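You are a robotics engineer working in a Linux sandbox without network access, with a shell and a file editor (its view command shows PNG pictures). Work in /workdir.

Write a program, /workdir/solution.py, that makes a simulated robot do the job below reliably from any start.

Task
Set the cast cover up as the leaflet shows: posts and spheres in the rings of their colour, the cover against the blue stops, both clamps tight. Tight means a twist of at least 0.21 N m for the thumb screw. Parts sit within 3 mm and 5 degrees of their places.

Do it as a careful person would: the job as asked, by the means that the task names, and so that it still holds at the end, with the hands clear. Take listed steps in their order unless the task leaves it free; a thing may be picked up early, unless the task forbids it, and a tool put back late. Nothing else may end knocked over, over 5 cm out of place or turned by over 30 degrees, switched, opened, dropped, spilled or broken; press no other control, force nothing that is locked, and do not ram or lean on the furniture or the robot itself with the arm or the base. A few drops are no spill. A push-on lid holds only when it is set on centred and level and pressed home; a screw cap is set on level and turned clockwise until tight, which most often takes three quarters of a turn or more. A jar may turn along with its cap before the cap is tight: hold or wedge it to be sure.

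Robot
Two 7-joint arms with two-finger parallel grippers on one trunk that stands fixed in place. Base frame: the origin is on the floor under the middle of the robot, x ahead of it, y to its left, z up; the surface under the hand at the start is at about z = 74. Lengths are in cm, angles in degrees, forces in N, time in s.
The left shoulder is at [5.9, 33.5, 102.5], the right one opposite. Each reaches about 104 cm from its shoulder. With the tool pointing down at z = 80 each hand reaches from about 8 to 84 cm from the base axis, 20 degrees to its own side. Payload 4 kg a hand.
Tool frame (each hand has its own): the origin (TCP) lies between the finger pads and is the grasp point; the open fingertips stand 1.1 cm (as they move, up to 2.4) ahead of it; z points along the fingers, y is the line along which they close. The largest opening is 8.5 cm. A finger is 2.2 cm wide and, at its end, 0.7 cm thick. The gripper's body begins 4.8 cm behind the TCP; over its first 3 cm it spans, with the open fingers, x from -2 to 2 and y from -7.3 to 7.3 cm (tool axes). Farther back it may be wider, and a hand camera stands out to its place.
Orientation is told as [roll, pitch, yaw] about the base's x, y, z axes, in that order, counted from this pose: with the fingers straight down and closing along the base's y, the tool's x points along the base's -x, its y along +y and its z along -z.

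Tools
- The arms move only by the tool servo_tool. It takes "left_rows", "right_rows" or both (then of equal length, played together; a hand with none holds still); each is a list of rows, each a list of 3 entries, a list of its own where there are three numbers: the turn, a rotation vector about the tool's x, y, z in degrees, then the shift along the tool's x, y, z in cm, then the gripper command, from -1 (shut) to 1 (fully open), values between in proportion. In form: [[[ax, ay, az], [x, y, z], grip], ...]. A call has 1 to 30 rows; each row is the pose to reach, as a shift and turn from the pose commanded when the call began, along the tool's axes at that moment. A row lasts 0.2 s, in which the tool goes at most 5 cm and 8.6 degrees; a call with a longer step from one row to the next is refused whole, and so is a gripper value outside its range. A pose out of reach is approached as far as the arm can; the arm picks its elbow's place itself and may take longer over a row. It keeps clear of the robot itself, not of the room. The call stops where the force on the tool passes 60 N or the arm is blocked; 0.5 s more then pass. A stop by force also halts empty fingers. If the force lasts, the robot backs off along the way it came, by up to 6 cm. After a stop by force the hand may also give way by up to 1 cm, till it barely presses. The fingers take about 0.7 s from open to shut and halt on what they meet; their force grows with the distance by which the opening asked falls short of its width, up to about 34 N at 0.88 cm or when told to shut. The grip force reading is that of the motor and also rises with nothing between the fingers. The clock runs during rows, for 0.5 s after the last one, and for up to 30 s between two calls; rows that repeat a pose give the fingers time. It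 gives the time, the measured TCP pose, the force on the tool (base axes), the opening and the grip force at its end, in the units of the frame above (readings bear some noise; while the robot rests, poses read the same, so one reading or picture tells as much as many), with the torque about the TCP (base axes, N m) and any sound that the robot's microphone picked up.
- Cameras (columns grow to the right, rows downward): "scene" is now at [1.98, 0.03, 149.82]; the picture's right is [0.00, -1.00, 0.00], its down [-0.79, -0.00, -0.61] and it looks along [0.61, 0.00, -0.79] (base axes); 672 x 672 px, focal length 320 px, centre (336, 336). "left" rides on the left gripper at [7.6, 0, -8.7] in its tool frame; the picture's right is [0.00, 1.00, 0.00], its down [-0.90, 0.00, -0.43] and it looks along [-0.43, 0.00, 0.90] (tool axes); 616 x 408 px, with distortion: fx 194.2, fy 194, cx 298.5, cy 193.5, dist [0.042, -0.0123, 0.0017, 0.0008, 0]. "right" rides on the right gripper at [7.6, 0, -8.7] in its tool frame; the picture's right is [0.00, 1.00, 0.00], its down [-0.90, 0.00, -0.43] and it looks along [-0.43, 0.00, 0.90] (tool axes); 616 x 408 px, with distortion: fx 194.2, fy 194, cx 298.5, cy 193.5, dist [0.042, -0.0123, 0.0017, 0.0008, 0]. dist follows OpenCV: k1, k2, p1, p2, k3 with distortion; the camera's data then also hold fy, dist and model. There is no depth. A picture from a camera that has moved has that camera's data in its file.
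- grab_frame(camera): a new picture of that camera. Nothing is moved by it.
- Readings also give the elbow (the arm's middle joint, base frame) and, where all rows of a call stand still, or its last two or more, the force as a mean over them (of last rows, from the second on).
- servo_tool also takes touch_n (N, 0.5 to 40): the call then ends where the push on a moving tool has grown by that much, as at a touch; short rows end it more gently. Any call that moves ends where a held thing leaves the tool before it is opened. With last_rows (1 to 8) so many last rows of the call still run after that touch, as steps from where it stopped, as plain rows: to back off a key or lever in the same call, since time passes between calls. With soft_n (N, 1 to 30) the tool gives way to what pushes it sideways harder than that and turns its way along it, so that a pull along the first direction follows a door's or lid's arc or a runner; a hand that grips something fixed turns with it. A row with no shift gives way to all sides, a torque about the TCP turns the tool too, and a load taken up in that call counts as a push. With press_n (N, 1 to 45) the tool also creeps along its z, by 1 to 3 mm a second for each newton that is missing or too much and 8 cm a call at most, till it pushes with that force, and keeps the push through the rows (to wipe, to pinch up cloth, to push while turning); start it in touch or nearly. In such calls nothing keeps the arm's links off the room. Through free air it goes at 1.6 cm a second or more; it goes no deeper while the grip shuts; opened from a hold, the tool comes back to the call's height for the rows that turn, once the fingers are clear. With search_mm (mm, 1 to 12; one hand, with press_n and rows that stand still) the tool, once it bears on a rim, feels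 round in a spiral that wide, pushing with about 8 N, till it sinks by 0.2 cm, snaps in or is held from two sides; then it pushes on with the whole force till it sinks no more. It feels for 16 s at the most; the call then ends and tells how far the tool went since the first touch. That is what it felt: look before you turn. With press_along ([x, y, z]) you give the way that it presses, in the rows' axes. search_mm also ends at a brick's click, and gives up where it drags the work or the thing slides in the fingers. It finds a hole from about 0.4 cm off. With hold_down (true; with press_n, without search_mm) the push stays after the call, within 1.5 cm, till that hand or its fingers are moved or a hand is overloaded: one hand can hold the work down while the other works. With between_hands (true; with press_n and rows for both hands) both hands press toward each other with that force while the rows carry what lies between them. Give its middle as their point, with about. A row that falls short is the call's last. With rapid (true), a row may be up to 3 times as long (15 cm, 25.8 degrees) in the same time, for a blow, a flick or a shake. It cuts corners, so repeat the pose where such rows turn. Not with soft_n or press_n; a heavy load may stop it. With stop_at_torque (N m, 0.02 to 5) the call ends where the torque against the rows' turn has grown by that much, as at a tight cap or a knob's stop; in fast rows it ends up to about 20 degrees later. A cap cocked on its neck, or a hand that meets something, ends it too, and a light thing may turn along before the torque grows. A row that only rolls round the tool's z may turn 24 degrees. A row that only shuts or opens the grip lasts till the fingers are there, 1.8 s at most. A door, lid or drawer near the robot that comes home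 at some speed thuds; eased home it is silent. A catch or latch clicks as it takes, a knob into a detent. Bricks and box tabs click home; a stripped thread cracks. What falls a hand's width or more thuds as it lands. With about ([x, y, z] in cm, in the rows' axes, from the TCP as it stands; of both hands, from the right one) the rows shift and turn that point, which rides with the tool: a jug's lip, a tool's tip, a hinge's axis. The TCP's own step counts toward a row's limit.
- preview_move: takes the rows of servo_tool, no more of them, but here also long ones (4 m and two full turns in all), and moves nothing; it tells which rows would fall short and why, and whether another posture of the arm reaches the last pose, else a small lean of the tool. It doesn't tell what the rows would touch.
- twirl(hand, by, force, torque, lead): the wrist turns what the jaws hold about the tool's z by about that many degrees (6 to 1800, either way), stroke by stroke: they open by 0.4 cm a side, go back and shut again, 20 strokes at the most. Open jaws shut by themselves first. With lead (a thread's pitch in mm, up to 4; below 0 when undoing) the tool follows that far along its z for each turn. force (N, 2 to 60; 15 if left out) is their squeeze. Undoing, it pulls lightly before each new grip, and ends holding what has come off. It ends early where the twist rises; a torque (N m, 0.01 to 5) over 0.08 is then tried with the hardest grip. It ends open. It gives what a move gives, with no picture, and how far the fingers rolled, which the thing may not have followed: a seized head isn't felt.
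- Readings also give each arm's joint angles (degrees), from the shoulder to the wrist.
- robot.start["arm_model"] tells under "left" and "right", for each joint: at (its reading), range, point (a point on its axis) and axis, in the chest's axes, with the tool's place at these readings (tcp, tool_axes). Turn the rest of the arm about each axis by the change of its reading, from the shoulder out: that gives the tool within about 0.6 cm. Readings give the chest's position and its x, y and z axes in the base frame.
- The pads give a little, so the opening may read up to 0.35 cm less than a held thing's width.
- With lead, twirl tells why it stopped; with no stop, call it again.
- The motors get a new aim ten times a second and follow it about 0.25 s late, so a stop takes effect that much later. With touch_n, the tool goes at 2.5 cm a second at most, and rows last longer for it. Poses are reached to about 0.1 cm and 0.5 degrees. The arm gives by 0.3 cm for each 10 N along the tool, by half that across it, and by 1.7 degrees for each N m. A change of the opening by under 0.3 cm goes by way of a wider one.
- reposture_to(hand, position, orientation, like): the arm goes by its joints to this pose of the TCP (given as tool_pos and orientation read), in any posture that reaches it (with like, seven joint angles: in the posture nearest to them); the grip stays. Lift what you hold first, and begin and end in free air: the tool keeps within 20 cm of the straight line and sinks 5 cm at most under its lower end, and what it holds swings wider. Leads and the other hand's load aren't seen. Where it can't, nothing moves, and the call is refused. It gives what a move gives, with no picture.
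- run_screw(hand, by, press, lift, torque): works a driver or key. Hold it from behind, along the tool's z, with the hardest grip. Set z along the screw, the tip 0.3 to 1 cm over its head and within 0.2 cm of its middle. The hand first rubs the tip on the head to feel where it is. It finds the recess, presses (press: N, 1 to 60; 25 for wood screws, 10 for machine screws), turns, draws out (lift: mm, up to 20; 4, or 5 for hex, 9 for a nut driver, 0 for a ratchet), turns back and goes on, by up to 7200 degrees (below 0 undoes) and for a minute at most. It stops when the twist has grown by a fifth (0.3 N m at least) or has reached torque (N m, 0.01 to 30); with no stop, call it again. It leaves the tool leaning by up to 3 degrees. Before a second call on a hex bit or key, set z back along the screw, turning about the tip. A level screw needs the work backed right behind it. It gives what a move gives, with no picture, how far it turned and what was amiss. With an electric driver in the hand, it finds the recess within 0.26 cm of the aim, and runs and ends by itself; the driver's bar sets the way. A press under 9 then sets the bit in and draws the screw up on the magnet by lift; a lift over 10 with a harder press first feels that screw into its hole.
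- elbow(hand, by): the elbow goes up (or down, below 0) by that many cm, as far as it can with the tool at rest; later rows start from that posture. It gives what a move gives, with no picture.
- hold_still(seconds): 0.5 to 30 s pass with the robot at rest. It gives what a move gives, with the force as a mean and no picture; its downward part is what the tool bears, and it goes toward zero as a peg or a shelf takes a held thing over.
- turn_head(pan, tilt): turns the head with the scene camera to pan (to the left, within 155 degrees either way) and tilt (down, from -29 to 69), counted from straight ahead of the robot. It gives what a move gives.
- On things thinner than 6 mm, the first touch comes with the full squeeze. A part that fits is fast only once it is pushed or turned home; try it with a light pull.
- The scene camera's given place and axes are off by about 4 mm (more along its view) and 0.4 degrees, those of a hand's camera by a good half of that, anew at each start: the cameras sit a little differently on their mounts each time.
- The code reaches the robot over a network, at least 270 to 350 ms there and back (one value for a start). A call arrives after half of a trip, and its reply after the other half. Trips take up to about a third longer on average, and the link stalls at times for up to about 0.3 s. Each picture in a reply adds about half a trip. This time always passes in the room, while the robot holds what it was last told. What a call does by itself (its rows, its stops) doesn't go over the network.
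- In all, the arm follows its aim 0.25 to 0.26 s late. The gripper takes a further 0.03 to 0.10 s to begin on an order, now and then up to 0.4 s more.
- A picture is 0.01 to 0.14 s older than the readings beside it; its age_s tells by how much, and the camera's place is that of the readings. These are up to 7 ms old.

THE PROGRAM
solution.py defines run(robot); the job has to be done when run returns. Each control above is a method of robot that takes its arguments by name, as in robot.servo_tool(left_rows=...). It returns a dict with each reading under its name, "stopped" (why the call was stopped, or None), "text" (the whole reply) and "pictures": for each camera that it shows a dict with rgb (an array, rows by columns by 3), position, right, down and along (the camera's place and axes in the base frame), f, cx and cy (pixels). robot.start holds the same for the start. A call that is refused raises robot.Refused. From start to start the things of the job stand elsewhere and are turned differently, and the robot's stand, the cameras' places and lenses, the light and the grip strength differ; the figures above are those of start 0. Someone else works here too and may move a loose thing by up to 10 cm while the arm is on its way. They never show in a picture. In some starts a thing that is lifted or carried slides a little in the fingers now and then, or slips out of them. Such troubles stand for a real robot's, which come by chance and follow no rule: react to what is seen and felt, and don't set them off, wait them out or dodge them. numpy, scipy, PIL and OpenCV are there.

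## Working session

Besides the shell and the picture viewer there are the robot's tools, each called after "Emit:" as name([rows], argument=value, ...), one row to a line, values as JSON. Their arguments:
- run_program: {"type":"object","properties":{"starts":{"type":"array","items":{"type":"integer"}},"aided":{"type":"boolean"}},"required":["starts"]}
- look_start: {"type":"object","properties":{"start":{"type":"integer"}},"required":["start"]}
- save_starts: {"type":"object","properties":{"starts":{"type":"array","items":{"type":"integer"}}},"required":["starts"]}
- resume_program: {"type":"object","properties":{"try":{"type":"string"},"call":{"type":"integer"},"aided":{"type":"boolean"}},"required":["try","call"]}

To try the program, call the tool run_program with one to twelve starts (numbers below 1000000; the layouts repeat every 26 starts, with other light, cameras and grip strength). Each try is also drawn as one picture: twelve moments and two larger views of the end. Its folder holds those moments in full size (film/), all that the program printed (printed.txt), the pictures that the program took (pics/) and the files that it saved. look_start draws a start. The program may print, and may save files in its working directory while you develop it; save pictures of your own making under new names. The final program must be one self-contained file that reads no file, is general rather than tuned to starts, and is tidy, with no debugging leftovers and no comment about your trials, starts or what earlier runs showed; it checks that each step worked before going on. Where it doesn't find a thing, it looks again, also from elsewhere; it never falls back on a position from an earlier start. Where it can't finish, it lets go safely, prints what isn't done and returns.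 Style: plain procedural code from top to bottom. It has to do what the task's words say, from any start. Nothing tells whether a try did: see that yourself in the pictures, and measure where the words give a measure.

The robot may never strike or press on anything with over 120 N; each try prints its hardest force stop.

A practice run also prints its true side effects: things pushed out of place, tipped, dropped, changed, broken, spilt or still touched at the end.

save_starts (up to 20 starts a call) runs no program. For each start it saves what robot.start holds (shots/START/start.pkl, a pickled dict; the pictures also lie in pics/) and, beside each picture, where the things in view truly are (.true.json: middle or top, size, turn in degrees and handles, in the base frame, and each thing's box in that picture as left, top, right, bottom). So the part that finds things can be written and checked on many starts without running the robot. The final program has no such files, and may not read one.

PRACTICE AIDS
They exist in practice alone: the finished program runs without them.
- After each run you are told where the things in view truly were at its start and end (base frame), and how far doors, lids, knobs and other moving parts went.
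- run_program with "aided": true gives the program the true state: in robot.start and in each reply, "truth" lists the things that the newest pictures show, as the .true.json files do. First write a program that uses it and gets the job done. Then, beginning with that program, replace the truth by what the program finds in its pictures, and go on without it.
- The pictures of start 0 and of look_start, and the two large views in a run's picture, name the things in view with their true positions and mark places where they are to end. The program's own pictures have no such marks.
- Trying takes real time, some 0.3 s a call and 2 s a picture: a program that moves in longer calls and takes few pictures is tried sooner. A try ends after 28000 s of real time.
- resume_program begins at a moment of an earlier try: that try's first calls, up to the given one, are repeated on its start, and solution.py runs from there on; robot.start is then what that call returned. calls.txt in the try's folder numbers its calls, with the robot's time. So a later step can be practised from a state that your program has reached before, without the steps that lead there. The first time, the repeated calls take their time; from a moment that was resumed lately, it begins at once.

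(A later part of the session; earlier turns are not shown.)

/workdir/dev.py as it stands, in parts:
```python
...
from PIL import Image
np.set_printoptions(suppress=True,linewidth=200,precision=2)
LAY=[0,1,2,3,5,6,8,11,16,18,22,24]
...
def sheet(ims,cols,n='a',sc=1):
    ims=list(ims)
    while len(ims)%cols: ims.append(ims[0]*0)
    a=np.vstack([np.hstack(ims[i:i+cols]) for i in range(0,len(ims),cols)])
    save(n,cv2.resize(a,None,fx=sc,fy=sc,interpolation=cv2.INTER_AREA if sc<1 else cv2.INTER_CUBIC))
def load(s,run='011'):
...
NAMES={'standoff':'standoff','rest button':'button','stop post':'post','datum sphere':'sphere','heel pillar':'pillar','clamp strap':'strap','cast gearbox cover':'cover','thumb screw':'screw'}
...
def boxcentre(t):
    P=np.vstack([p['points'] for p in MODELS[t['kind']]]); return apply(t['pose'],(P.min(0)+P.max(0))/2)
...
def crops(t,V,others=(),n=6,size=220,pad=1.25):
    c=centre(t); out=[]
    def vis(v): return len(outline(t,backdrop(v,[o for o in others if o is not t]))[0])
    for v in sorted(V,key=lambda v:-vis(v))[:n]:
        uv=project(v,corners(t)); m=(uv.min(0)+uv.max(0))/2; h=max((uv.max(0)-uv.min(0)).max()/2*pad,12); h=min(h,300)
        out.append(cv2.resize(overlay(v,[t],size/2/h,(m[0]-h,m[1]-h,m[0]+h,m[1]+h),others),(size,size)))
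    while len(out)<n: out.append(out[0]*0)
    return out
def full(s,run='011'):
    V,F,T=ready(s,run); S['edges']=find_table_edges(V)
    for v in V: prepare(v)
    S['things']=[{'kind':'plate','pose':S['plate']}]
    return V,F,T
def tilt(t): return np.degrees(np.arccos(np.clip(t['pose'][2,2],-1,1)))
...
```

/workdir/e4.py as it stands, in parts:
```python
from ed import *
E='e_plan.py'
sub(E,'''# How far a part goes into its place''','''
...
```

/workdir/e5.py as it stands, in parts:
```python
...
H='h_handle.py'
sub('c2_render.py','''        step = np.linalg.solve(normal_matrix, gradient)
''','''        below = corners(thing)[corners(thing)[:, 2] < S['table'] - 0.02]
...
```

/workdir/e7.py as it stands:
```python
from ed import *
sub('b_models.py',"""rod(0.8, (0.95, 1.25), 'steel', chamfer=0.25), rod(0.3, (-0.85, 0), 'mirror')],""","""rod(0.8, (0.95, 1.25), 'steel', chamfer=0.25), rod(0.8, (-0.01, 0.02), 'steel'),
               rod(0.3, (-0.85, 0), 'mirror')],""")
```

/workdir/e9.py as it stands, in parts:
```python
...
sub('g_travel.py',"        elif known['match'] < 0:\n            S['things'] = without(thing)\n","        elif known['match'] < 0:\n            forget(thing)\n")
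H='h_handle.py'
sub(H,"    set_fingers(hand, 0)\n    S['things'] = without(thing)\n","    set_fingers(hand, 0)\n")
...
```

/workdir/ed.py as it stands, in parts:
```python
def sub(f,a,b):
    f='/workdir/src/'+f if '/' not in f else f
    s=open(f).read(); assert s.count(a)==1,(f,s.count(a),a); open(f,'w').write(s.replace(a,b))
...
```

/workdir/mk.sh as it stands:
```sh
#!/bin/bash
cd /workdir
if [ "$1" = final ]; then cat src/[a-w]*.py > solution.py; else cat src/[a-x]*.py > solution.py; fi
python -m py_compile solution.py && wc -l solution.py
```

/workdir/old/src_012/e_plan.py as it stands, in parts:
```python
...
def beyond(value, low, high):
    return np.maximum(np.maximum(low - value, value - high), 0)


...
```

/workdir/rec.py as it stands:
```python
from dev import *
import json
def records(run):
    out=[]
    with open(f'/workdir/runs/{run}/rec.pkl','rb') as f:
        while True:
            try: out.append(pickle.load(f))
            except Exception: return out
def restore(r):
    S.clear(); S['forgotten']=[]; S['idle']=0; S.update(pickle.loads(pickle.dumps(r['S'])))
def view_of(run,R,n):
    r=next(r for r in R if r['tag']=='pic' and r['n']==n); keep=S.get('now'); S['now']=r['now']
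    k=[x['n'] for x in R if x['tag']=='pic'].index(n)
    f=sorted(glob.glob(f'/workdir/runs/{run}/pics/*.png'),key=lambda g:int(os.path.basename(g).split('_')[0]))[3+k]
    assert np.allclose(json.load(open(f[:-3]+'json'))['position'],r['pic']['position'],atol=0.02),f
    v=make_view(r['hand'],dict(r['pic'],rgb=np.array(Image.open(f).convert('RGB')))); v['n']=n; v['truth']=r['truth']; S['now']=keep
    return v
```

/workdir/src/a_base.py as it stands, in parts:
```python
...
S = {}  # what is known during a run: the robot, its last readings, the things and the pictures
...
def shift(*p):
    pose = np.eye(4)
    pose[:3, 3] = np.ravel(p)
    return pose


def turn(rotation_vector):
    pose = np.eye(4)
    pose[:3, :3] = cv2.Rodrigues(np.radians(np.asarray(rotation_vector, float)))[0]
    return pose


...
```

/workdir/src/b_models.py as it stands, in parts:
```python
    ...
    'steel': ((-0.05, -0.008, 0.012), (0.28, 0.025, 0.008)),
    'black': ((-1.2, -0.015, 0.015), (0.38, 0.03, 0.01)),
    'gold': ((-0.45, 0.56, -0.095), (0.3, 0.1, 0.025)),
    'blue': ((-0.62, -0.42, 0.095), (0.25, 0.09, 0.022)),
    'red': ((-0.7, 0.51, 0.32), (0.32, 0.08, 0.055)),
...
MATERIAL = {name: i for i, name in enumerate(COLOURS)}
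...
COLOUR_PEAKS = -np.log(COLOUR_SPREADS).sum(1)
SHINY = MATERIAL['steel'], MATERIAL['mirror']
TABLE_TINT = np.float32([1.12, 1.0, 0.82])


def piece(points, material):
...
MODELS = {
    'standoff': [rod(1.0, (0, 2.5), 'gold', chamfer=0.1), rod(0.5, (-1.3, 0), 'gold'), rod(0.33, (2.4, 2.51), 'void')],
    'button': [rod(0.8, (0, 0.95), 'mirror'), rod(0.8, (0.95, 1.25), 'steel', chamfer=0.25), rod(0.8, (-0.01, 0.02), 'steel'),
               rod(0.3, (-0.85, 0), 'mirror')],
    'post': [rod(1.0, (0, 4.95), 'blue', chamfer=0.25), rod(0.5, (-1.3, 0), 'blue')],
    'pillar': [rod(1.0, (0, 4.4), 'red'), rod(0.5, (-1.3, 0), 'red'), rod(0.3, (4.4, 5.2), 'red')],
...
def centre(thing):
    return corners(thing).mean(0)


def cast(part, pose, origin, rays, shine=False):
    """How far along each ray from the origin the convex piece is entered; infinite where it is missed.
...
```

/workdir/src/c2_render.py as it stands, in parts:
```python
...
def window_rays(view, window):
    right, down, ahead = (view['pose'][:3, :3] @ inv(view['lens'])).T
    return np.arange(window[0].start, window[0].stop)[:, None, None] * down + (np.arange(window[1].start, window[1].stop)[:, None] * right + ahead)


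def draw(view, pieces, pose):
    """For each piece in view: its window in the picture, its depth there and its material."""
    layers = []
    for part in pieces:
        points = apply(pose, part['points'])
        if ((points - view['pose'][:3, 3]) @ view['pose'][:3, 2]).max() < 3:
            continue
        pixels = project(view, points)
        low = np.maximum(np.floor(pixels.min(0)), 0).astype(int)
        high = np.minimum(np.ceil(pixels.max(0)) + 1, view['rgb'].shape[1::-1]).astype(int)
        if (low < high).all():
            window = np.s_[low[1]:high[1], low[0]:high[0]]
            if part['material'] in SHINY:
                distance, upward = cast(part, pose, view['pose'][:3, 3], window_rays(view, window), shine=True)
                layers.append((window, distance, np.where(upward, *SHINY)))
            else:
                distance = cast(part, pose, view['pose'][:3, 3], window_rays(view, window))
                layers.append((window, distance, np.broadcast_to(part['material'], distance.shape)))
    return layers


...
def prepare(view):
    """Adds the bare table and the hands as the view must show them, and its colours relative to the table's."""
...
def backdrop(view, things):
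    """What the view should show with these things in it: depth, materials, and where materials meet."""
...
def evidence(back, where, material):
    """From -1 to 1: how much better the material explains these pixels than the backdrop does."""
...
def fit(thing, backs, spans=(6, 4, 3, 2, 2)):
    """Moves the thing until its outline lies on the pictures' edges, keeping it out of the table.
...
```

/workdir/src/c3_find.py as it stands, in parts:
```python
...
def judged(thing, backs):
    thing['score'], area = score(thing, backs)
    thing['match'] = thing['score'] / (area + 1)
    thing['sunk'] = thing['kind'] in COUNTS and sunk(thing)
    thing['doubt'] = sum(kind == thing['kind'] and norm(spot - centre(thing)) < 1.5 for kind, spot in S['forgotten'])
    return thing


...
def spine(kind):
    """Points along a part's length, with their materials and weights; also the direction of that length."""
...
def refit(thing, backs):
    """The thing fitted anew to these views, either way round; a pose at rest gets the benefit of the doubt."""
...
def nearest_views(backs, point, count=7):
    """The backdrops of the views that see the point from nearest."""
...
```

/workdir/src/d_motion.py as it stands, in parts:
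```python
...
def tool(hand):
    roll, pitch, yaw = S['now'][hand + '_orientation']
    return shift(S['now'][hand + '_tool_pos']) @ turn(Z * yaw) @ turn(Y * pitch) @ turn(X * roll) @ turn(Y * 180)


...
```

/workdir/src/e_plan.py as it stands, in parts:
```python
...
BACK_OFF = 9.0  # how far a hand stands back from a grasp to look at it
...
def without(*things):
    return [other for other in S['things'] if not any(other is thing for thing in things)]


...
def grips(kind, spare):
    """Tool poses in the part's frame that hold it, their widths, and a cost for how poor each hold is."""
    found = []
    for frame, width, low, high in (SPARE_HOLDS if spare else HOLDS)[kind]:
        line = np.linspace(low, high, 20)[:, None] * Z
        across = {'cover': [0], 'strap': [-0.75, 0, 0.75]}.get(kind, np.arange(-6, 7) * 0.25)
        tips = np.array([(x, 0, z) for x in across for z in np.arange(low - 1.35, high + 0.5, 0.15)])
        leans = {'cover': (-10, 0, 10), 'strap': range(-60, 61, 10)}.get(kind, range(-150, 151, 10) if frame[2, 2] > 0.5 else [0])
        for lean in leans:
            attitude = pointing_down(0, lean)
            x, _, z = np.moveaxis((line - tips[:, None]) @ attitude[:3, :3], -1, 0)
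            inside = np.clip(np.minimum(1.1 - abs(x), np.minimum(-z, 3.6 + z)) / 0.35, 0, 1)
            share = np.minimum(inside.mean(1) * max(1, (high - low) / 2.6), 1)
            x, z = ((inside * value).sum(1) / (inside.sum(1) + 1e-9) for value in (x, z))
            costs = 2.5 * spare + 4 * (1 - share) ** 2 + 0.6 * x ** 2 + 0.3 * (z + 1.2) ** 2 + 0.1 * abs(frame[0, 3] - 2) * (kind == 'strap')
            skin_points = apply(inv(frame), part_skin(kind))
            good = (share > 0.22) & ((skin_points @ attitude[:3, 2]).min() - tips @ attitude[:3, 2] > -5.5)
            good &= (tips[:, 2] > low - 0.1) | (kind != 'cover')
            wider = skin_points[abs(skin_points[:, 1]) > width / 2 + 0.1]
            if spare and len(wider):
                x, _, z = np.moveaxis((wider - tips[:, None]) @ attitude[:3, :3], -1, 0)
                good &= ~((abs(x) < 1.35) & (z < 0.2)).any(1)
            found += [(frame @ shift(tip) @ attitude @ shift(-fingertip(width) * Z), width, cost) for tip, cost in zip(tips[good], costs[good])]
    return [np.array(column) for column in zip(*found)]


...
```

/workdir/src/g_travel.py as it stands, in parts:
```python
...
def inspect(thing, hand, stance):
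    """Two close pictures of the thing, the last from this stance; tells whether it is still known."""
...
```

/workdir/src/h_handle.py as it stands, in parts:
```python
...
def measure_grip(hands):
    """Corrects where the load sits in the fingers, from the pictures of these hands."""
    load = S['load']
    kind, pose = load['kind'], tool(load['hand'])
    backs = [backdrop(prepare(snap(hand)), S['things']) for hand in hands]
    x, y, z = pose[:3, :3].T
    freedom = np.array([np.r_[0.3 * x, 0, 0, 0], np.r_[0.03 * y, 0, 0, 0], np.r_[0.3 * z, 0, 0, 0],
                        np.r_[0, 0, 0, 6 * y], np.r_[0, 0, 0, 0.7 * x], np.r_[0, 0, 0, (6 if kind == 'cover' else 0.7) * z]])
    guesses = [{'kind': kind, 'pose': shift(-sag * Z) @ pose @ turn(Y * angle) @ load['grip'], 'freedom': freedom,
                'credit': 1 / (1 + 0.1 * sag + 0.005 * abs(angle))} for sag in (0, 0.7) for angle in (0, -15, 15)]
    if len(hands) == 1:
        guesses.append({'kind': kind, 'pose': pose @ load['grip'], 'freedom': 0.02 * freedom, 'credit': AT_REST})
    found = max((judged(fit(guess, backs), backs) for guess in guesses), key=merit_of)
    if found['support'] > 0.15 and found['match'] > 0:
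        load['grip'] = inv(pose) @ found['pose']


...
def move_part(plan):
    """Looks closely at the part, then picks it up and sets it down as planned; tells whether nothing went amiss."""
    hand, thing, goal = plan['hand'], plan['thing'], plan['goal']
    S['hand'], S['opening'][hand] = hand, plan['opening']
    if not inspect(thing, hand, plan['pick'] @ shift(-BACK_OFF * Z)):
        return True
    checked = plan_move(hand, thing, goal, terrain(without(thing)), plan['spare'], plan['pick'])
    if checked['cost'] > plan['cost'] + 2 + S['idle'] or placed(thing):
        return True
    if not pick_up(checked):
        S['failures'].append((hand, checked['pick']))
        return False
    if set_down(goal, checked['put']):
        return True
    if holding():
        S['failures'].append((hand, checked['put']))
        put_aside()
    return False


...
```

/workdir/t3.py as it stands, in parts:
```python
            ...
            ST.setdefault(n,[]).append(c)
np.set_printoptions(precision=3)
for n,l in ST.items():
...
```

```bash
cd /workdir; export OMP_NUM_THREADS=1; python - <<'E'
s=open('rec.py').read()
a=s.index("    k=[x['n']"); b=s.index("    v=make_view")
s=s[:a]+"""    k=[x['n'] for x in R if x['tag']=='pic'].index(n)
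    fs=sorted(glob.glob(f'/workdir/runs/{run}/pics/*.png'),key=lambda g:int(os.path.basename(g).split('_')[0]))
    f=fs[len(fs)-sum(x['tag']=='pic' for x in R)+k]
    assert np.allclose(json.load(open(f[:-3]+'json'))['position'],r['pic']['position'],atol=0.02),f
"""+s[b:]
open('rec.py','w').write(s)
E
cat > u1.py <<'E'
from rec import *
run='016_start2'; R=records(run); ims=[]
for n in (709,752,997):
    r=next(r for r in R if r['tag']=='revise' and r['n']==n); restore(r)
    V=[prepare(view_of(run,R,k)) for k in r['views']]
    t=S['things'][r['ids'][0]]
    backs=nearest_views([backdrop(v,without(t)) for v in V],centre(t))
    known=judged(fit(t,backs,(4,3,2,2)),backs); other=refit(t,backs)
    print(n,len(backs),[(k,round(float(known[k]),2)) for k in('score','match','support','outline')],[(k,round(float(other[k]),2)) for k in('score','match','support','outline')],other['pose'][:3,3]-S['plate'][:3,3],tilt(other))
    ims+=crops(t,V,S['things'],n=2,size=400,pad=1.6)
sheet(ims,2)
E
python u1.py
```

```text
709 2 [('score', 14.06), ('match', 0.64), ('support', 0.31), ('outline', 280.0)] [('score', 13.97), ('match', 0.64), ('support', 0.3), ('outline', 282.0)] [13.74 -6.08  0.12] 96.22698411903215
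752 2 [('score', -3.38), ('match', -0.17), ('support', 0.21), ('outline', 226.0)] [('score', -3.31), ('match', -0.16), ('support', 0.2), ('outline', 227.0)] [13.66 -6.79 -0.  ] 93.7322119979475
997 2 [('score', -1.36), ('match', -0.06), ('support', 0.12), ('outline', 276.0)] [('score', 9.15), ('match', 0.41), ('support', 0.2), ('outline', 260.0)] [13.36 -7.48 -0.24] 81.50000000005033
```

View /workdir/v/a.png

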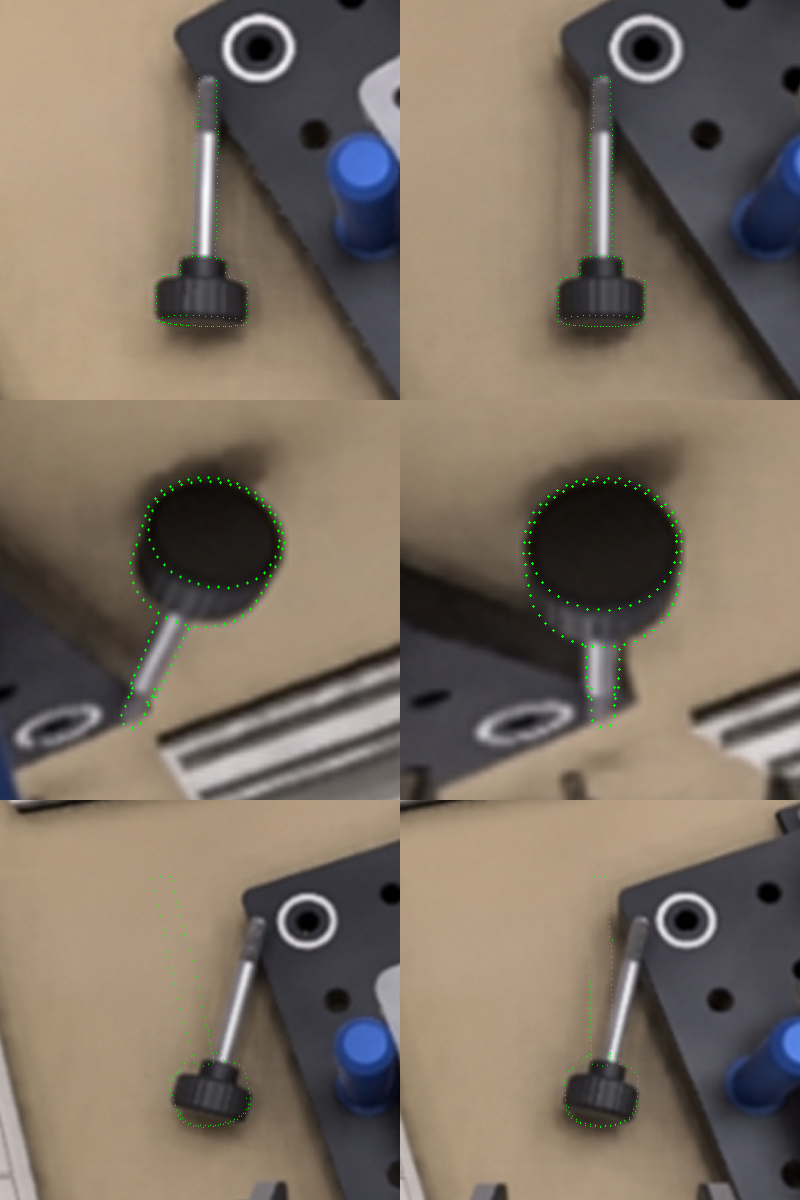

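```bash
cd /workdir; export OMP_NUM_THREADS=1; cat > u2.py <<'E'
from rec import *
run='016_start2'; R=records(run); ims=[]
for n in (709,752,789,824,846,1011,1016,1060,1093):
    r=next((r for r in R if r['tag']=='revise' and r['n']==n),None)
    if r is None: continue
    restore(r)
    V=[prepare(view_of(run,R,k)) for k in r['views']]
    t=S['things'][r['ids'][0]]
    for v in V:
        b=backdrop(v,without(t)); L=draw(v,MODELS['screw'],t['pose'])
        d=b['depth'].copy(); m=np.full(d.shape,-1)
        for i,(w,dist,mat) in enumerate(L):
            near=dist<d[w]; d[w][near]=dist[near]; m[w][near]=i
        out=[]
        for i in range(len(L)):
            k=cv2.erode(np.uint8(m==i),np.ones((3,3)))>0
            if k.sum()>5: 
                c=v['colour'][k]; out.append('%d:n%d %s±%s ev%.2f'%(i,k.sum(),np.round(c.mean(0),3),np.round(c.std(0),3),evidence(b,np.nonzero(k),np.full(k.sum(),MODELS['screw'][i]['material'])).mean()))
        print(n,'t%.0f'%tilt(t),*out[:3],sep='  ')
E
sed -i 's/precision=2/precision=3/' dev.py; python u2.py; sed -i 's/precision=3/precision=2/' dev.py
```

```text
709  t94  0:n327 [-0.964  0.002  0.013]±[0.204 0.035 0.005] ev0.93  1:n10 [-0.995  0.108 -0.002]±[0.021 0.006 0.002] ev-0.96  2:n43 [-1.043 -0.002  0.016]±[0.272 0.032 0.005] ev0.98
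709  t94  0:n312 [-0.95  -0.001  0.014]±[0.206 0.035 0.005] ev0.94  1:n12 [-0.996  0.112 -0.006]±[0.011 0.005 0.002] ev-0.98  2:n36 [-1.03  -0.     0.011]±[0.262 0.037 0.005] ev0.95
752  t95  0:n143 [-0.891  0.007  0.012]±[0.268 0.047 0.007] ev0.84  1:n339 [-1.542  0.097  0.005]±[0.16  0.023 0.009] ev-0.66  3:n49 [ 0.072 -0.006  0.011]±[0.112 0.015 0.003] ev-0.12
752  t95  0:n102 [-0.706 -0.001  0.014]±[0.181 0.027 0.005] ev0.75  1:n411 [-1.554  0.107  0.001]±[0.148 0.021 0.007] ev-0.83  3:n30 [ 0.008 -0.01   0.009]±[0.17  0.007 0.005] ev-0.02
789  t94  0:n131 [-0.844  0.011  0.011]±[0.276 0.047 0.006] ev0.81  1:n343 [-1.518  0.099  0.004]±[0.144 0.021 0.008] ev-0.70  3:n46 [ 0.088 -0.006  0.008]±[0.1   0.013 0.002] ev-0.06
789  t94  0:n96 [-0.718 -0.002  0.015]±[0.182 0.024 0.005] ev0.83  1:n404 [-1.576  0.113  0.001]±[0.152 0.02  0.008] ev-0.88  3:n32 [ 0.004 -0.01   0.01 ]±[0.165 0.005 0.004] ev-0.08
824  t94  0:n183 [-1.049  0.02   0.014]±[0.224 0.044 0.008] ev0.79  1:n288 [-1.413  0.065  0.006]±[0.091 0.027 0.007] ev0.11  3:n74 [-0.193  0.008  0.017]±[0.077 0.014 0.004] ev0.19
824  t94  0:n161 [-0.995  0.009  0.018]±[0.16  0.036 0.007] ev0.88  1:n348 [-1.533  0.055  0.009]±[0.095 0.021 0.007] ev0.37  3:n62 [-0.172  0.007  0.023]±[0.045 0.009 0.003] ev0.07
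846  t0  0:n175 [-1.375  0.075  0.05 ]±[0.209 0.083 0.047] ev0.32  1:n332 [-0.863 -0.033  0.019]±[0.033 0.004 0.003] ev0.75
846  t0  0:n245 [-1.323  0.055  0.031]±[0.323 0.065 0.034] ev0.48  1:n229 [-0.816 -0.026  0.017]±[0.044 0.004 0.003] ev0.81
1011  t82  0:n84 [-0.415  0.081  0.   ]±[0.302 0.062 0.013] ev-0.06  1:n397 [-1.202  0.023  0.012]±[0.192 0.032 0.006] ev0.77  3:n28 [-0.237  0.139 -0.01 ]±[0.068 0.02  0.006] ev-0.41
1016  t82  0:n382 [-1.161 -0.     0.016]±[0.071 0.033 0.007] ev0.94  1:n15 [-0.837  0.119 -0.005]±[0.04  0.004 0.003] ev-0.99  2:n55 [-1.506  0.019  0.018]±[0.069 0.029 0.007] ev0.96
1016  t82  0:n296 [-1.165  0.006  0.015]±[0.114 0.033 0.005] ev0.92  1:n19 [-0.868  0.12   0.   ]±[0.066 0.013 0.004] ev-0.96  2:n40 [-1.458  0.034  0.012]±[0.107 0.032 0.005] ev0.87
1060  t82  0:n120 [-0.964  0.03   0.012]±[0.17  0.046 0.009] ev0.69  1:n373 [-1.285  0.021  0.012]±[0.076 0.014 0.005] ev0.89  3:n36 [-0.129  0.018  0.007]±[0.062 0.01  0.003] ev0.47
1060  t82  0:n79 [-0.829  0.028  0.015]±[0.122 0.033 0.009] ev0.85  1:n418 [-1.317  0.018  0.014]±[0.075 0.013 0.006] ev0.91  3:n21 [-0.091  0.01   0.009]±[0.067 0.011 0.002] ev0.26
1093  t0  0:n43 [-1.148  0.045  0.057]±[0.134 0.063 0.034] ev0.43  1:n425 [-0.883 -0.017  0.025]±[0.064 0.049 0.024] ev0.63
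1093  t0  0:n239 [-1.288  0.008  0.026]±[0.248 0.026 0.013] ev0.73  1:n216 [-0.648 -0.008  0.013]±[0.433 0.016 0.008] ev0.32
```

```bash
cd /workdir; awk '($1>=709 && $1<=716) || ($1>=1005 && $1<=1023) || ($1>=633 && $1<=652)' runs/016_start2/log.txt | cut -c1-330
```

```text
633 1186.1   revise strap [ 15.75 -46.06  -0.6 ] t90 moved [-0.07  0.27  0.  ]  ERR [0.15 0.14 0.04] true tilt 90 0.4s
634 1188.3     . servo r 1  [  7.88 -52.89   9.91] w3.76 F [0 0 0] Tz0.00 J [-86  72 -64 109  -2  21 -86]  stops so far: 1
635 1191.3     . servo r 11 {'touch_n': 12} [ 11.14 -50.11   7.35] w3.76 F [0 0 0] Tz0.01 J [-79  75 -63 108  -2  15 -85]  stops so far: 1
636 1193.9     . servo r 9 {'touch_n': 6} [ 13.69 -47.82   5.35] w3.76 F [-1  0  0] Tz0.01 J [-74  78 -62 107  -3  10 -85]  stops so far: 1
637 1195.3     . servo r 1  [ 13.67 -47.82   5.39] w2.01 F [-1  1  1] Tz0.04 J [-74  78 -62 107  -3  10 -85]  stops so far: 1
638 1197.3     . servo r 6 {'touch_n': 22} [ 13.67 -47.84   7.85] w2.01 F [0 0 1] Tz0.01 J [-74  75 -63 108  -5  12 -86]  stops so far: 1
638 1197.3   pick ok lean -60 gap 0.90
639 1201.8     . servo l 12  [-2.72 42.02 23.04] w3.86 F [0 0 0] Tz-0.01 J [-30  18 -11  97   4  66  63]  stops so far: 1
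640 1203.0     . servo r 2  [ 13.59 -47.76  12.85] w2.01 F [-1  1  0] Tz0.04 J [-75  68 -65 108  -8  15 -89]  stops so far: 1
641 1208.3     . servo r 22  [ 3.08 -5.55 11.81] w2.01 F [0 1 0] Tz-0.02 J [-15  51 -62 107  51  24 -28]  stops so far: 1
642 1210.3     . servo r 6  [ 0.02  5.87 11.88] w2.01 F [0 0 0] Tz-0.02 J [  0  63 -73  90  57  46  10]  stops so far: 1
643 1213.6     . servo l 11  [ 4.55 29.31  9.43] w3.86 F [0 0 1] Tz-0.04 J [-45  65 -35  74 -13  81 129]  stops so far: 1
645 1213.6   grip 2 tip moved [0.02 0.01 0.11] turned [-1.   0.3  0.1] prior ERR [ 0.02 -2.55 -0.  ] true tilt 1 fit ERR [ 0.05 -2.53  0.17] true tilt 1
646 1216.2     . servo r 2  [0.05 6.02 9.07] w2.01 F [ 0  0 -1] Tz0.04 J [  0  65 -70  92  60  40   9]  stops so far: 1
647 1217.5     . servo r 2  [-0.03  6.01  8.95] w2.01 F [0 1 0] Tz0.01 J [  0  65 -70  93  60  40   8]  stops so far: 1
648 1219.7     . servo r 7 {'touch_n': 8, 'soft_n': 2} [-0.04  6.02  6.97] w2.01 F [-1 -1  6] Tz0.05 J [  0  67 -68  93  62  37   9]  stops so far: 1
648 1219.7   push_in ok off [0.   0.06 0.06]
649 1221.3     . servo r 1  [-0.06  6.02  6.96] w3.77 F [0 0 1] Tz0.05 J [  0  67 -68  94  62  37   9]  stops so far: 1
650 1222.5     . servo r 2  [-0.07  1.29 14.36] w3.77 F [0 0 0] Tz0.01 J [ -8  61 -77  96  54  45  14]  stops so far: 1
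652 1222.5   revise strap [-0.  12.   4.4] t0 GONE placed ERR [ 0.05 -2.4  -0.56] true tilt 8 0.6s
652 1222.5 SEARCH
652 1222.5   unwind right
709 1329.5   revise screw [13.73 -6.07  0.06] t95 moved [-0.01 -0.05  0.06]   0.2s
710 1333.5     . servo l 11 {'touch_n': 12} [16.23 -2.11  4.6 ] w4.84 F [0 1 0] Tz-0.03 J [  6  70 -20  44 -15  79 112]  stops so far: 1
711 1334.7     . servo l 2  [16.21 -2.02  4.61] w4.84 F [0 0 0] Tz-0.05 J [  6  70 -20  44 -15  79 112]  stops so far: 1
712 1337.2     . servo l 8 {'touch_n': 6} [15.03 -3.87  1.38] w4.84 F [-1 -1  0] Tz-0.01 J [  7  71 -20  48 -15  73 112]  stops so far: 1
713 1338.6     . servo l 1  [15.1  -3.92  1.36] w2.99 F [0 0 0] Tz-0.01 J [  7  71 -20  48 -15  73 112]  stops so far: 1
714 1340.4     . servo l 5 {'touch_n': 22} [15.07 -3.89  3.87] w1.64 F [0 0 0] Tz0.03 J [  7  69 -20  48 -15  75 111]  stops so far: 1
715 1341.8     . servo l 1  [15.06 -3.88  3.82] w4.84 F [0 0 0] Tz0.00 J [  7  69 -20  48 -15  75 111]  stops so far: 1
716 1343.0     . servo l 2  [17.92  0.41 11.19] w4.84 F [-1  0 -1] Tz0.03 J [  4  68 -20  37 -14  88 110]  stops so far: 1
716 1343.0   pick FAILED lean 35 gap 0.90
716 1343.0 SEARCH
716 1343.0   unwind left
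1005 1959.6     . servo l 2  [14.36 -5.36  9.11] w3.06 F [0 0 0] Tz-0.02 J [ 19  60   8  54 -38  78 -65]  stops so far: 1
1006 1963.6     . servo l 16  [10.6  20.55 11.84] w3.06 F [-1  0 -2] Tz-0.01 J [  30   28   27  121  -73    7 -119]  stops so far: 1
1007 1965.8     . servo l 3  [10.65 20.57  3.68] w3.06 F [ 0  0 -1] Tz-0.03 J [  -4   40  -20  123  -52  -22 -133]  stops so far: 1
1008 1967.8     . servo l 6 {'touch_n': 5} [10.67 20.53  1.64] w3.06 F [0 0 1] Tz0.00 J [  -6   44  -22  123  -47  -26 -136]  stops so far: 1
1008 1967.8   lay_down ok off [ 0.03 -0.07 -0.02]
1009 1969.0     . servo l 1  [10.65 20.56  1.65] w4.76 F [0 0 0] Tz0.02 J [  -6   44  -22  123  -47  -26 -136]  stops so far: 1
1010 1970.2     . servo l 2  [ 5.86 20.76  9.27] w4.76 F [-1  0  0] Tz-0.04 J [  -1   28  -16  130  -58  -15 -131]  stops so far: 1
1011 1970.2   revise screw [12.46 20.16 -0.23] t82 moved [-0.5  -0.48  0.  ]   0.1s
1011 1970.2 PLAN screw [12.46 20.16 -0.23] t82 left to [ 0.  -8.   5.6]  cost 1.8 lean 26 -60 gap 0.90 0.2s
1012 1976.6     . servo l 22  [ 7.46 24.12  9.91] w4.76 F [0 0 0] Tz0.03 J [ 34  30  28 119   5  13 -30]  stops so far: 1
1013 1978.0     . servo l 3  [ 7.65 24.65  9.92] w4.76 F [ 1 -1  0] Tz0.00 J [ 32  30  25 118  15  16 -17]  stops so far: 1
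1015 1980.0     . servo l 2  [ 6.9  17.82  9.97] w4.76 F [1 1 0] Tz0.01 J [ 44  32  28 115  14  20 -25]  stops so far: 1
1016 1980.0   revise screw [12.46 20.16 -0.23] t82 kept   0.2s
1017 1983.9     . servo l 11 {'touch_n': 12} [ 8.94 19.09  5.4 ] w4.76 F [ 0  0 -1] Tz0.00 J [ 38  38  26 114  13  13 -24]  stops so far: 1
1018 1985.1     . servo l 2  [ 8.77 19.03  5.43] w4.76 F [1 0 0] Tz0.01 J [ 40  38  27 115  13  12 -25]  stops so far: 1
1019 1987.7     . servo l 9 {'touch_n': 6} [10.35 19.9   1.81] w4.76 F [ 0  0 -1] Tz0.05 J [ 36  44  25 113  13   8 -24]  stops so far: 1
1020 1989.2     . servo l 1  [10.34 19.88  1.81] w3.00 F [-1  1  0] Tz-0.02 J [ 36  44  25 113  13   8 -24]  stops so far: 1
1021 1991.6     . servo l 6 {'touch_n': 22} [10.4  19.87  4.39] w0.02 F [0 1 0] Tz-0.01 J [ 36  40  25 112  13  12 -23] stopped in row 6 (left hand): the held thing left the tool; the commanded pose is now the measured one stops so far: 1 | stopped in row 6 (left hand): the held thing left the tool; the commanded pose is now the
1022 1993.0     . servo l 1  [10.38 19.87  4.37] w4.78 F [0 0 0] Tz0.01 J [ 36  40  25 112  13  12 -23]  stops so far: 1
1023 1994.2     . servo l 2  [ 6.89 18.04 12.51] w4.78 F [0 0 0] Tz-0.04 J [ 44  28  28 114  14  24 -24]  stops so far: 1
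1023 1994.2   pick FAILED lean 26 gap 0.90
1023 1994.2 SEARCH
1023 1994.2   unwind left
```

```bash
cd /workdir; export OMP_NUM_THREADS=1; cp -r src old/src_016; cat ed.py; cat t2.py; cat > u3.py <<'E'
from rec import *
import itertools
for s in (0,3,8,16):
    V,F,T=full(s); out=[]
    for v in V:
        L=draw(v,MODELS['plate'][:1],S['plate'])
        for w,dist,mat in L:
            d,up=cast(MODELS['plate'][0],S['plate'],v['pose'][:3,3],window_rays(v,w),shine=True)
            k=cv2.erode(np.uint8(np.isfinite(d)&~up&(v['bare'][1][w]!=MATERIAL['robot'])),np.ones((3,3)))>0
            if k.sum()>30: out.append(np.r_[k.sum(),np.median(v['colour'][w][k],0)])
    print(s); print(np.round(out,3).tolist())
E
python u3.py
```

```text
def sub(f,a,b):
    f='/workdir/src/'+f if '/' not in f else f
    s=open(f).read(); assert s.count(a)==1,(f,s.count(a),a); open(f,'w').write(s.replace(a,b))
def setfn(f,name,new):
    import re
    f='/workdir/src/'+f; s=open(f).read()
    m=re.search(r'^def '+name+r'\(.*?(?=^\S|\Z)',s,re.S|re.M); m=re.search(r'^def '+name+r'\(.*?\n(?=\n\n\S|\Z)',s,re.S|re.M); assert m,name
    open(f,'w').write(s[:m.start()]+new.strip('\n')+'\n'+s[m.end():])
from dev import *
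for s in eval(sys.argv[1]):
    V,F,T=full(s); t=time.time(); find_missing(V); print(s,S['edges'].ravel(),'%.0f s'%(time.time()-t)); report(T,len(sys.argv)>2)
    pickle.dump(S['things'],open(f'v/things{s}.pkl','wb'))
0
[[420.0, -1.418, 0.076, 0.005], [438.0, -1.261, 0.04, 0.009], [879.0, -1.556, 0.046, 0.011], [757.0, -1.562, 0.085, 0.004], [881.0, -1.619, 0.077, 0.004], [389.0, -1.602, 0.074, 0.008], [466.0, -1.457, 0.08, 0.014], [874.0, -1.543, 0.067, 0.012]]
3
[[438.0, -1.362, 0.087, 0.004], [387.0, -1.327, 0.081, 0.002], [887.0, -1.558, 0.074, 0.006], [839.0, -1.523, 0.116, 0.0], [861.0, -1.582, 0.114, 0.001], [456.0, -1.541, 0.106, 0.002], [485.0, -1.46, 0.082, 0.0], [884.0, -1.529, 0.089, 0.001]]
8
[[450.0, -1.342, 0.1, 0.008], [452.0, -1.367, 0.107, 0.004], [871.0, -1.556, 0.117, 0.003], [874.0, -1.556, 0.112, 0.004], [886.0, -1.643, 0.128, 0.003], [487.0, -1.568, 0.119, 0.003], [414.0, -1.629, 0.126, 0.01], [854.0, -1.622, 0.129, 0.003]]
16
[[483.0, -1.563, 0.122, 0.004], [438.0, -1.301, 0.087, 0.005], [832.0, -1.612, 0.092, 0.004], [844.0, -1.568, 0.114, 0.001], [924.0, -1.695, 0.111, 0.003], [490.0, -1.642, 0.111, 0.003], [466.0, -1.529, 0.088, 0.001], [862.0, -1.606, 0.089, 0.003]]
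```

```bash
cd /workdir; export OMP_NUM_THREADS=1; python - <<'E'
from ed import *
sub('b_models.py',"""    'black': ((-1.2, -0.015, 0.015), (0.38, 0.03, 0.01)),
""","""    'black': ((-1.2, -0.015, 0.015), (0.38, 0.03, 0.01)),
    'gloss': ((-1.42, 0.07, 0.006), (0.28, 0.042, 0.007)),
""")
sub('b_models.py',"""SHINY = MATERIAL['steel'], MATERIAL['mirror']
""","""SHINY = MATERIAL['steel'], MATERIAL['mirror']
# How a smooth material looks where it mirrors what is above, and where it mirrors the ground.
LOOKS = {**dict.fromkeys(SHINY, SHINY), MATERIAL['plate']: (MATERIAL['plate'], MATERIAL['gloss'])}
""")
sub('c2_render.py',"if part['material'] in SHINY:","if part['material'] in LOOKS:") if "if part['material'] in SHINY:" in open('src/c2_render.py').read() else sub('c1_views.py',"if part['material'] in SHINY:","if part['material'] in LOOKS:")
f='c2_render.py' if "np.where(upward, *SHINY)" in open('src/c2_render.py').read() else 'c1_views.py'
sub(f,"np.where(upward, *SHINY)","np.where(upward, *LOOKS[part['material']])")
sub('h_handle.py',"""    if not inspect(thing, hand, plan['pick'] @ shift(-BACK_OFF * Z)):
        return True
""","""    if not inspect(thing, hand, plan['pick'] @ shift(-BACK_OFF * Z)):
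        S['failures'].append((hand, plan['pick']))
        return True
""")
E
python u1.py; (python t2.py "[0,1,2,3,5,6]" > v/o1.txt 2>&1 &  python t2.py "[8,11,16,18,22,24]" > v/o2.txt 2>&1; wait); cat v/o1.txt v/o2.txt
```

```text
709 2 [('score', 15.21), ('match', 0.7), ('support', 0.31), ('outline', 280.0)] [('score', 15.05), ('match', 0.69), ('support', 0.3), ('outline', 281.0)] [13.74 -6.09  0.11] 96.05822895581663
752 2 [('score', 10.71), ('match', 0.53), ('support', 0.24), ('outline', 228.0)] [('score', 9.58), ('match', 0.55), ('support', 0.14), ('outline', 196.0)] [13.59 -7.45 -0.24] 81.50000000004934
997 2 [('score', -1.3), ('match', -0.06), ('support', 0.11), ('outline', 276.0)] [('score', 8.93), ('match', 0.4), ('support', 0.2), ('outline', 260.0)] [13.36 -7.48 -0.24] 81.50000000005032
0 [-20.  -64.5  40.   64.5] 117 s
1 [-20.  -64.5  40.   64.5] 83 s
2 [-20.  -64.5  38.5  64.5] 59 s
3 [-20.  -65.   40.   64.5] 92 s
5 [-20.  -64.5  39.5  64.5] 93 s
  post        [-2.5  45.42  3.2 ] t180 m0.64 s0.50 n52 [-0.3   0.42  0.1 ] 0 BAD
  post        [ 2.77 42.2   3.2 ] t180 m0.70 s0.55 n52 [-0.02  0.29  0.1 ] 0 BAD
6 [-20.  -64.5  39.   64.5] 100 s
  standoff    [ 8.8  46.36  1.91] t180 m0.67 s0.61 n37 [-0.17  0.67  0.01] 0 BAD
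  sphere      [  5.28 -30.24   1.51] t73 m0.74 s0.28 n457 [ 0.21 -0.14 -0.39] 63 BAD
8 [-20.  -64.5  42.5  64.5] 101 s
  post        [ 6.63 42.25  3.19] t180 m0.67 s0.60 n66 [0.14 0.28 0.09] 0 BAD
11 [-20.  -65.   39.5  64.5] 102 s
  button      [-7.9   7.88  1.8 ] t6 m0.24 s0.35 n382 [ 0.04 -0.03  0.1 ] 0 BAD
16 [-20.  -65.   39.5  64.5] 87 s
  button      [-5.5  36.76  2.08] t3 m0.60 s0.55 n227 [ 0.03 -0.06 -0.02] 11 BAD
18 [-20.  -64.5  40.   64.5] 89 s
22 [-20.  -64.5  42.   64.5] 79 s
24 [-20.  -65.   39.   64.5] 100 s
```

```bash
cd /workdir; export OMP_NUM_THREADS=1; python - <<'E'
from ed import *
sub('h_handle.py',"""    guesses = [{'kind': kind, 'pose': shift(-sag * Z) @ pose @ turn(Y * angle) @ load['grip'], 'freedom': freedom,
                'credit': 1 / (1 + 0.1 * sag + 0.005 * abs(angle))} for sag in (0, 0.7) for angle in (0, -15, 15)]
""","""    length = (pose @ load['grip'])[:3, :3] @ spine(kind)[3]
    slides = [0 * Z, -0.7 * Z, *[distance * length for distance in (-2.4, -1.2, 1.2, 2.4)]]
    guesses = [{'kind': kind, 'pose': shift(slide) @ pose @ turn(Y * angle) @ load['grip'], 'freedom': freedom,
                'credit': 1 / (1 + 0.1 * norm(slide) + 0.005 * abs(angle))} for slide in slides for angle in (0, -15, 15)]
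""")
E
cat > u4.py <<'E'
from rec import *
for run in sys.argv[1:]:
    R=records(run)
    for r in R:
        if r['tag']!='grip': continue
        restore(r); after=S['load']['grip']; S['load']=dict(r['before']); 
        try: V=[view_of(run,R,k) for k in r['views']]
        except AssertionError: print('skip'); continue
        it=iter(V); snap=lambda h:next(it); globals()['snap']=snap
        import dev; dev.snap=snap
        t=time.time(); measure_grip([v['name'] for v in V]); dt=time.time()-t
        l=S['load']; T=tool(l['hand']); c=boxcentre({'kind':l['kind'],'pose':T@l['grip']}); c0=boxcentre({'kind':l['kind'],'pose':T@after})
        tr=[x for v in V for x in v['truth'] or [] if NAMES.get(x['name'])==l['kind']]
        m=min(tr,key=lambda x:norm(c-x['centre']),default=None)
        e=c-m['centre'] if m and norm(c-m['centre'])<4 else None
        if norm(c-c0)>0.03 or (e is not None and norm(e)>0.25): print(run,r['n'],l['kind'],len(V),'change',c-c0,'err',e,'%.1fs'%dt)
    print(run,'done')
E
python u4.py 016_start2 014_start7 > v/o1.txt 2>&1 & python u4.py 013_start0 013_start6 014_start14 > v/o2.txt 2>&1; wait; cat v/o1.txt v/o2.txt
```

```text
016_start2 645 strap 2 change [-0.    2.4  -0.16] err [ 0.05 -0.13  0.02] 0.6s
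016_start2 done
014_start7 done
013_start0 292 button 2 change [0. 0. 0.] err [0.19 0.19 0.11] 0.6s
013_start0 740 strap 2 change [ 0.   -0.    0.04] err [-0.04  0.08  0.09] 0.6s
013_start0 done
013_start6 done
014_start14 done
```

```bash
cd /workdir; export OMP_NUM_THREADS=1; python - <<'E'
from ed import *
sub('e_plan.py',"""            costs = 2.5 * spare + 4 * (1 - share) ** 2 + 0.6 * x ** 2 + 0.3 * (z + 1.2) ** 2 + 0.1 * abs(frame[0, 3] - 2) * (kind == 'strap')
""","""            costs = 2.5 * spare + 4 * (1 - share) ** 2 + 0.6 * x ** 2 + 0.3 * (z + 1.2) ** 2 + 3 * beyond(z, -np.inf, -0.55)
            costs += 0.1 * abs(frame[0, 3] - 2) * (kind == 'strap')
""")
E
./mk.sh
```

```text
2012 solution.py
```

Emit:
run_program(starts=[24,18,22,20], aided=true)

```text
start 24: the program ran to its end; ended at 1859 s after 779 calls; force stops 0; side effects: none; picture: runs/017_start24/film.png
truly, at the start (base frame, cm): standoff middle [38.1, 40.9, 75.0], turned 91.0 degrees; rest button middle [44.2, 28.2, 75.0], turned 160.0 degrees; standoff middle [71.4, 18.3, 75.0], turned 78.0 degrees; rest button middle [43.0, 21.1, 75.0], turned -163.0 degrees; standoff middle [68.8, 24.6, 75.9], turned 158.0 degrees; rest button middle [74.4, 28.5, 75.0], turned -90.0 degrees; stop post middle [51.2, 54.2, 75.0], turned 3.0 degrees; stop post middle [60.0, 40.8, 75.0], turned -133.0 degrees; stop post middle [62.6, 27.4, 77.1], turned 75.0 degrees; datum sphere middle [54.2, -4.3, 75.9], turned -78.0 degrees; datum sphere middle [50.4, -22.7, 78.0], turned -90.0 degrees; datum sphere middle [55.6, -17.5, 78.0], turned -90.0 degrees; datum sphere middle [55.6, -22.7, 78.0], turned -90.0 degrees; cast gearbox cover middle [69.7, 43.5, 75.7], turned -94.0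 degrees; heel pillar middle [49.4, -7.3, 75.9], turned -67.0 degrees; clamp strap middle [44.6, -19.0, 74.6], turned 99.0 degrees
truly, at the end (base frame, cm): standoff middle [53.0, 15.0, 76.2], turned -169.0 degrees; stop post middle [53.0, 19.0, 77.4], turned -176.0 degrees; stop post middle [65.0, 7.0, 77.4], turned -71.0 degrees; stop post middle [65.0, 15.0, 77.4], turned 169.0 degrees; datum sphere middle [49.0, 23.0, 77.6], turned -140.0 degrees; datum sphere middle [65.0, -1.0, 77.6], turned -150.0 degrees; datum sphere middle [65.0, 23.0, 77.6], turned 164.0 degrees; datum sphere middle [49.0, -1.0, 77.6], turned -86.0 degrees; cast gearbox cover middle [57.9, 11.1, 81.0], turned -90.0 degrees; heel pillar middle [57.0, 23.0, 77.6], turned 28.0 degrees; clamp strap middle [57.0, 19.3, 80.6], turned 90.0 degrees; heel pillar middle [57.0, -1.0, 77.6], turned 82.0 degrees; clamp strap middle [57.1, 2.7, 80.6], turned -91.0 degrees; thumb screw middle [57.0, 19.0, 79.0], turned 122.0 degrees; thumb screw middle [57.0, 3.0, 79.0], turned 14.0 degrees; standoff holder middle [49.7, 42.8, 75.0], turned -88.0 degrees
Done.

start 18: the program ran to its end; ended at 1508 s after 632 calls; force stops 0; side effects: none; picture: runs/017_start18/film.png
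truly, at the start (base frame, cm): standoff middle [64.4, 20.1, 75.9], turned 3.0 degrees; rest button middle [41.9, 16.9, 74.8], turned 153.0 degrees; standoff middle [36.3, 30.2, 75.9], turned 150.0 degrees; rest button middle [35.7, 23.6, 75.0], turned -50.0 degrees; standoff middle [71.3, 20.3, 75.9], turned -105.0 degrees; rest button middle [39.4, 11.9, 75.0], turned -159.0 degrees; stop post middle [60.4, 33.7, 77.1], turned -178.0 degrees; stop post middle [61.3, 41.0, 77.1], turned 95.0 degrees; stop post middle [59.4, 22.3, 77.1], turned -131.0 degrees; datum sphere middle [47.5, -17.1, 76.0], turned -108.0 degrees; datum sphere middle [45.4, -32.7, 78.0], turned -90.0 degrees; datum sphere middle [54.8, -23.6, 75.0], turned -27.0 degrees; datum sphere middle [50.6, -32.7, 78.0], turned -90.0 degrees; cast gearbox cover middle [71.8, 31.2, 75.7], turned 179.0 degrees; heel pillar middle [39.2, -20.4, 77.3], turned 127.0 degrees; clamp strap middle [49.2, 2.1, 76.2], turned -32.0 degrees
truly, at the end (base frame, cm): standoff middle [48.0, 5.0, 76.2], turned -11.0 degrees; stop post middle [60.0, 5.0, 77.4], turned 147.0 degrees; stop post middle [48.0, 9.0, 77.4], turned 48.0 degrees; stop post middle [60.0, -3.0, 77.4], turned -41.0 degrees; datum sphere middle [44.0, 13.0, 77.6], turned 111.0 degrees; datum sphere middle [44.0, -11.0, 77.6], turned -86.0 degrees; datum sphere middle [60.0, 13.0, 77.6], turned -78.0 degrees; datum sphere middle [60.0, -11.0, 77.6], turned -91.0 degrees; cast gearbox cover middle [52.8, 1.2, 81.0], turned -90.0 degrees; heel pillar middle [52.0, -11.0, 77.6], turned 173.0 degrees; clamp strap middle [51.9, 9.2, 80.6], turned 89.0 degrees; heel pillar middle [52.0, 13.0, 77.6], turned -29.0 degrees; clamp strap middle [52.0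, -7.3, 80.6], turned -90.0 degrees; thumb screw middle [52.0, 9.0, 79.0], turned 93.0 degrees; thumb screw middle [52.0, -7.0, 79.0], turned 138.0 degrees; standoff holder middle [46.0, 29.5, 75.0], turned -90.0 degrees
Done.

start 22: the program ran to its end; ended at 1629 s after 665 calls; force stops 0; side effects: none; picture: runs/017_start22/film.png
truly, at the start (base frame, cm): standoff middle [61.2, 7.7, 75.9], turned 116.0 degrees; rest button middle [30.4, 12.7, 75.0], turned -74.0 degrees; standoff middle [53.5, 35.1, 75.1], turned -100.0 degrees; rest button middle [47.1, 44.7, 75.0], turned -148.0 degrees; standoff middle [35.0, 10.7, 75.9], turned -169.0 degrees; rest button middle [43.2, 1.0, 75.7], turned -121.0 degrees; stop post middle [35.4, 41.1, 77.1], turned 136.0 degrees; stop post middle [46.2, 29.5, 77.8], turned -90.0 degrees; stop post middle [43.2, 17.0, 75.0], turned 88.0 degrees; datum sphere middle [34.8, -26.4, 77.3], turned 103.0 degrees; datum sphere middle [33.1, -38.2, 77.3], turned -128.0 degrees; datum sphere middle [49.3, -34.6, 77.3], turned -119.0 degrees; datum sphere middle [50.5, -40.6, 77.3], turned -25.0 degrees; cast gearbox cover middle [62.0, 35.1, 75.7], turned 7.0 degrees; heel pillar middle [31.1, -20.2, 77.3], turned 1.0 degrees; clamp strap middle [56.7, -7.9, 76.2], turned -87.0 degrees
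truly, at the end (base frame, cm): standoff middle [43.0, 5.0, 76.2], turned -124.0 degrees; stop post middle [43.0, 9.0, 77.5], turned -9.0 degrees; stop post middle [55.0, 5.0, 77.5], turned -120.0 degrees; stop post middle [55.0, -3.0, 77.5], turned -119.0 degrees; datum sphere middle [39.0, 13.0, 77.6], turned -91.0 degrees; datum sphere middle [39.0, -11.0, 77.6], turned -104.0 degrees; datum sphere middle [55.0, 13.0, 77.6], turned -176.0 degrees; datum sphere middle [55.0, -11.0, 77.6], turned -14.0 degrees; cast gearbox cover middle [47.9, 1.3, 81.0], turned -90.0 degrees; heel pillar middle [47.0, -11.0, 77.6], turned -64.0 degrees; clamp strap middle [47.0, 9.3, 80.6], turned 89.0 degrees; heel pillar middle [47.0, 13.0, 77.6], turned 114.0 degrees; clamp strap middle [47.0, -7.3, 80.6], turned -90.0 degrees; thumb screw middle [47.0, 9.0, 79.0], turned 17.0 degrees; thumb screw middle [47.0, -7.0, 79.0], turned 137.0 degrees; sphere holder middle [43.0, -27.5, 75.0], turned -90.0 degrees
Done.

start 20: the program ran to its end; ended at 1540 s after 611 calls; force stops 1, the hardest at 60 N; side effects: none; picture: runs/017_start20/film.png
truly, at the start (base frame, cm): standoff middle [39.7, 10.7, 75.9], turned -151.0 degrees; rest button middle [55.2, 35.2, 75.0], turned 66.0 degrees; standoff middle [72.8, 15.3, 75.9], turned 140.0 degrees; rest button middle [56.0, 18.1, 75.0], turned 19.0 degrees; standoff middle [37.8, 5.8, 75.9], turned 150.0 degrees; rest button middle [41.5, 42.0, 75.0], turned -82.0 degrees; stop post middle [37.2, 40.0, 77.1], turned -39.0 degrees; stop post middle [51.2, 29.5, 77.8], turned -90.0 degrees; stop post middle [56.5, 23.2, 75.0], turned 51.0 degrees; datum sphere middle [43.6, -16.3, 77.3], turned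 14.0 degrees; datum sphere middle [45.4, -32.7, 78.0], turned -90.0 degrees; datum sphere middle [50.6, -27.5, 78.0], turned -90.0 degrees; datum sphere middle [63.6, -43.5, 77.3], turned 6.0 degrees; cast gearbox cover middle [67.5, 32.0, 75.7], turned -92.0 degrees; heel pillar middle [38.2, -3.2, 75.0], turned -103.0 degrees; clamp strap middle [35.2, -9.3, 74.6], turned 102.0 degrees
truly, at the end (base frame, cm): standoff middle [48.0, 5.0, 76.2], turned 65.0 degrees; stop post middle [60.0, 5.0, 77.5], turned 160.0 degrees; stop post middle [48.0, 9.0, 77.4], turned -120.0 degrees; stop post middle [60.0, -3.0, 77.5], turned -49.0 degrees; datum sphere middle [60.0, 13.0, 77.6], turned -63.0 degrees; datum sphere middle [44.0, -11.0, 77.6], turned -87.0 degrees; datum sphere middle [44.0, 13.0, 77.6], turned -96.0 degrees; datum sphere middle [60.0, -11.0, 77.6], turned 20.0 degrees; cast gearbox cover middle [52.9, 1.1, 81.0], turned -90.0 degrees; heel pillar middle [52.0, 13.0, 77.6], turned 49.0 degrees; clamp strap middle [52.0, -7.3, 80.6], turned -90.0 degrees; heel pillar middle [52.0, -11.0, 77.6], turned -98.0 degrees; clamp strap middle [52.0, 9.2, 80.6], turned 91.0 degrees; thumb screw middle [52.0, -7.0, 79.0], turned 82.0 degrees; thumb screw middle [52.0, 9.0, 79.0], turned -163.0 degrees; standoff holder middle [46.0, 29.5, 75.0], turned -90.0 degrees
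Done.
```

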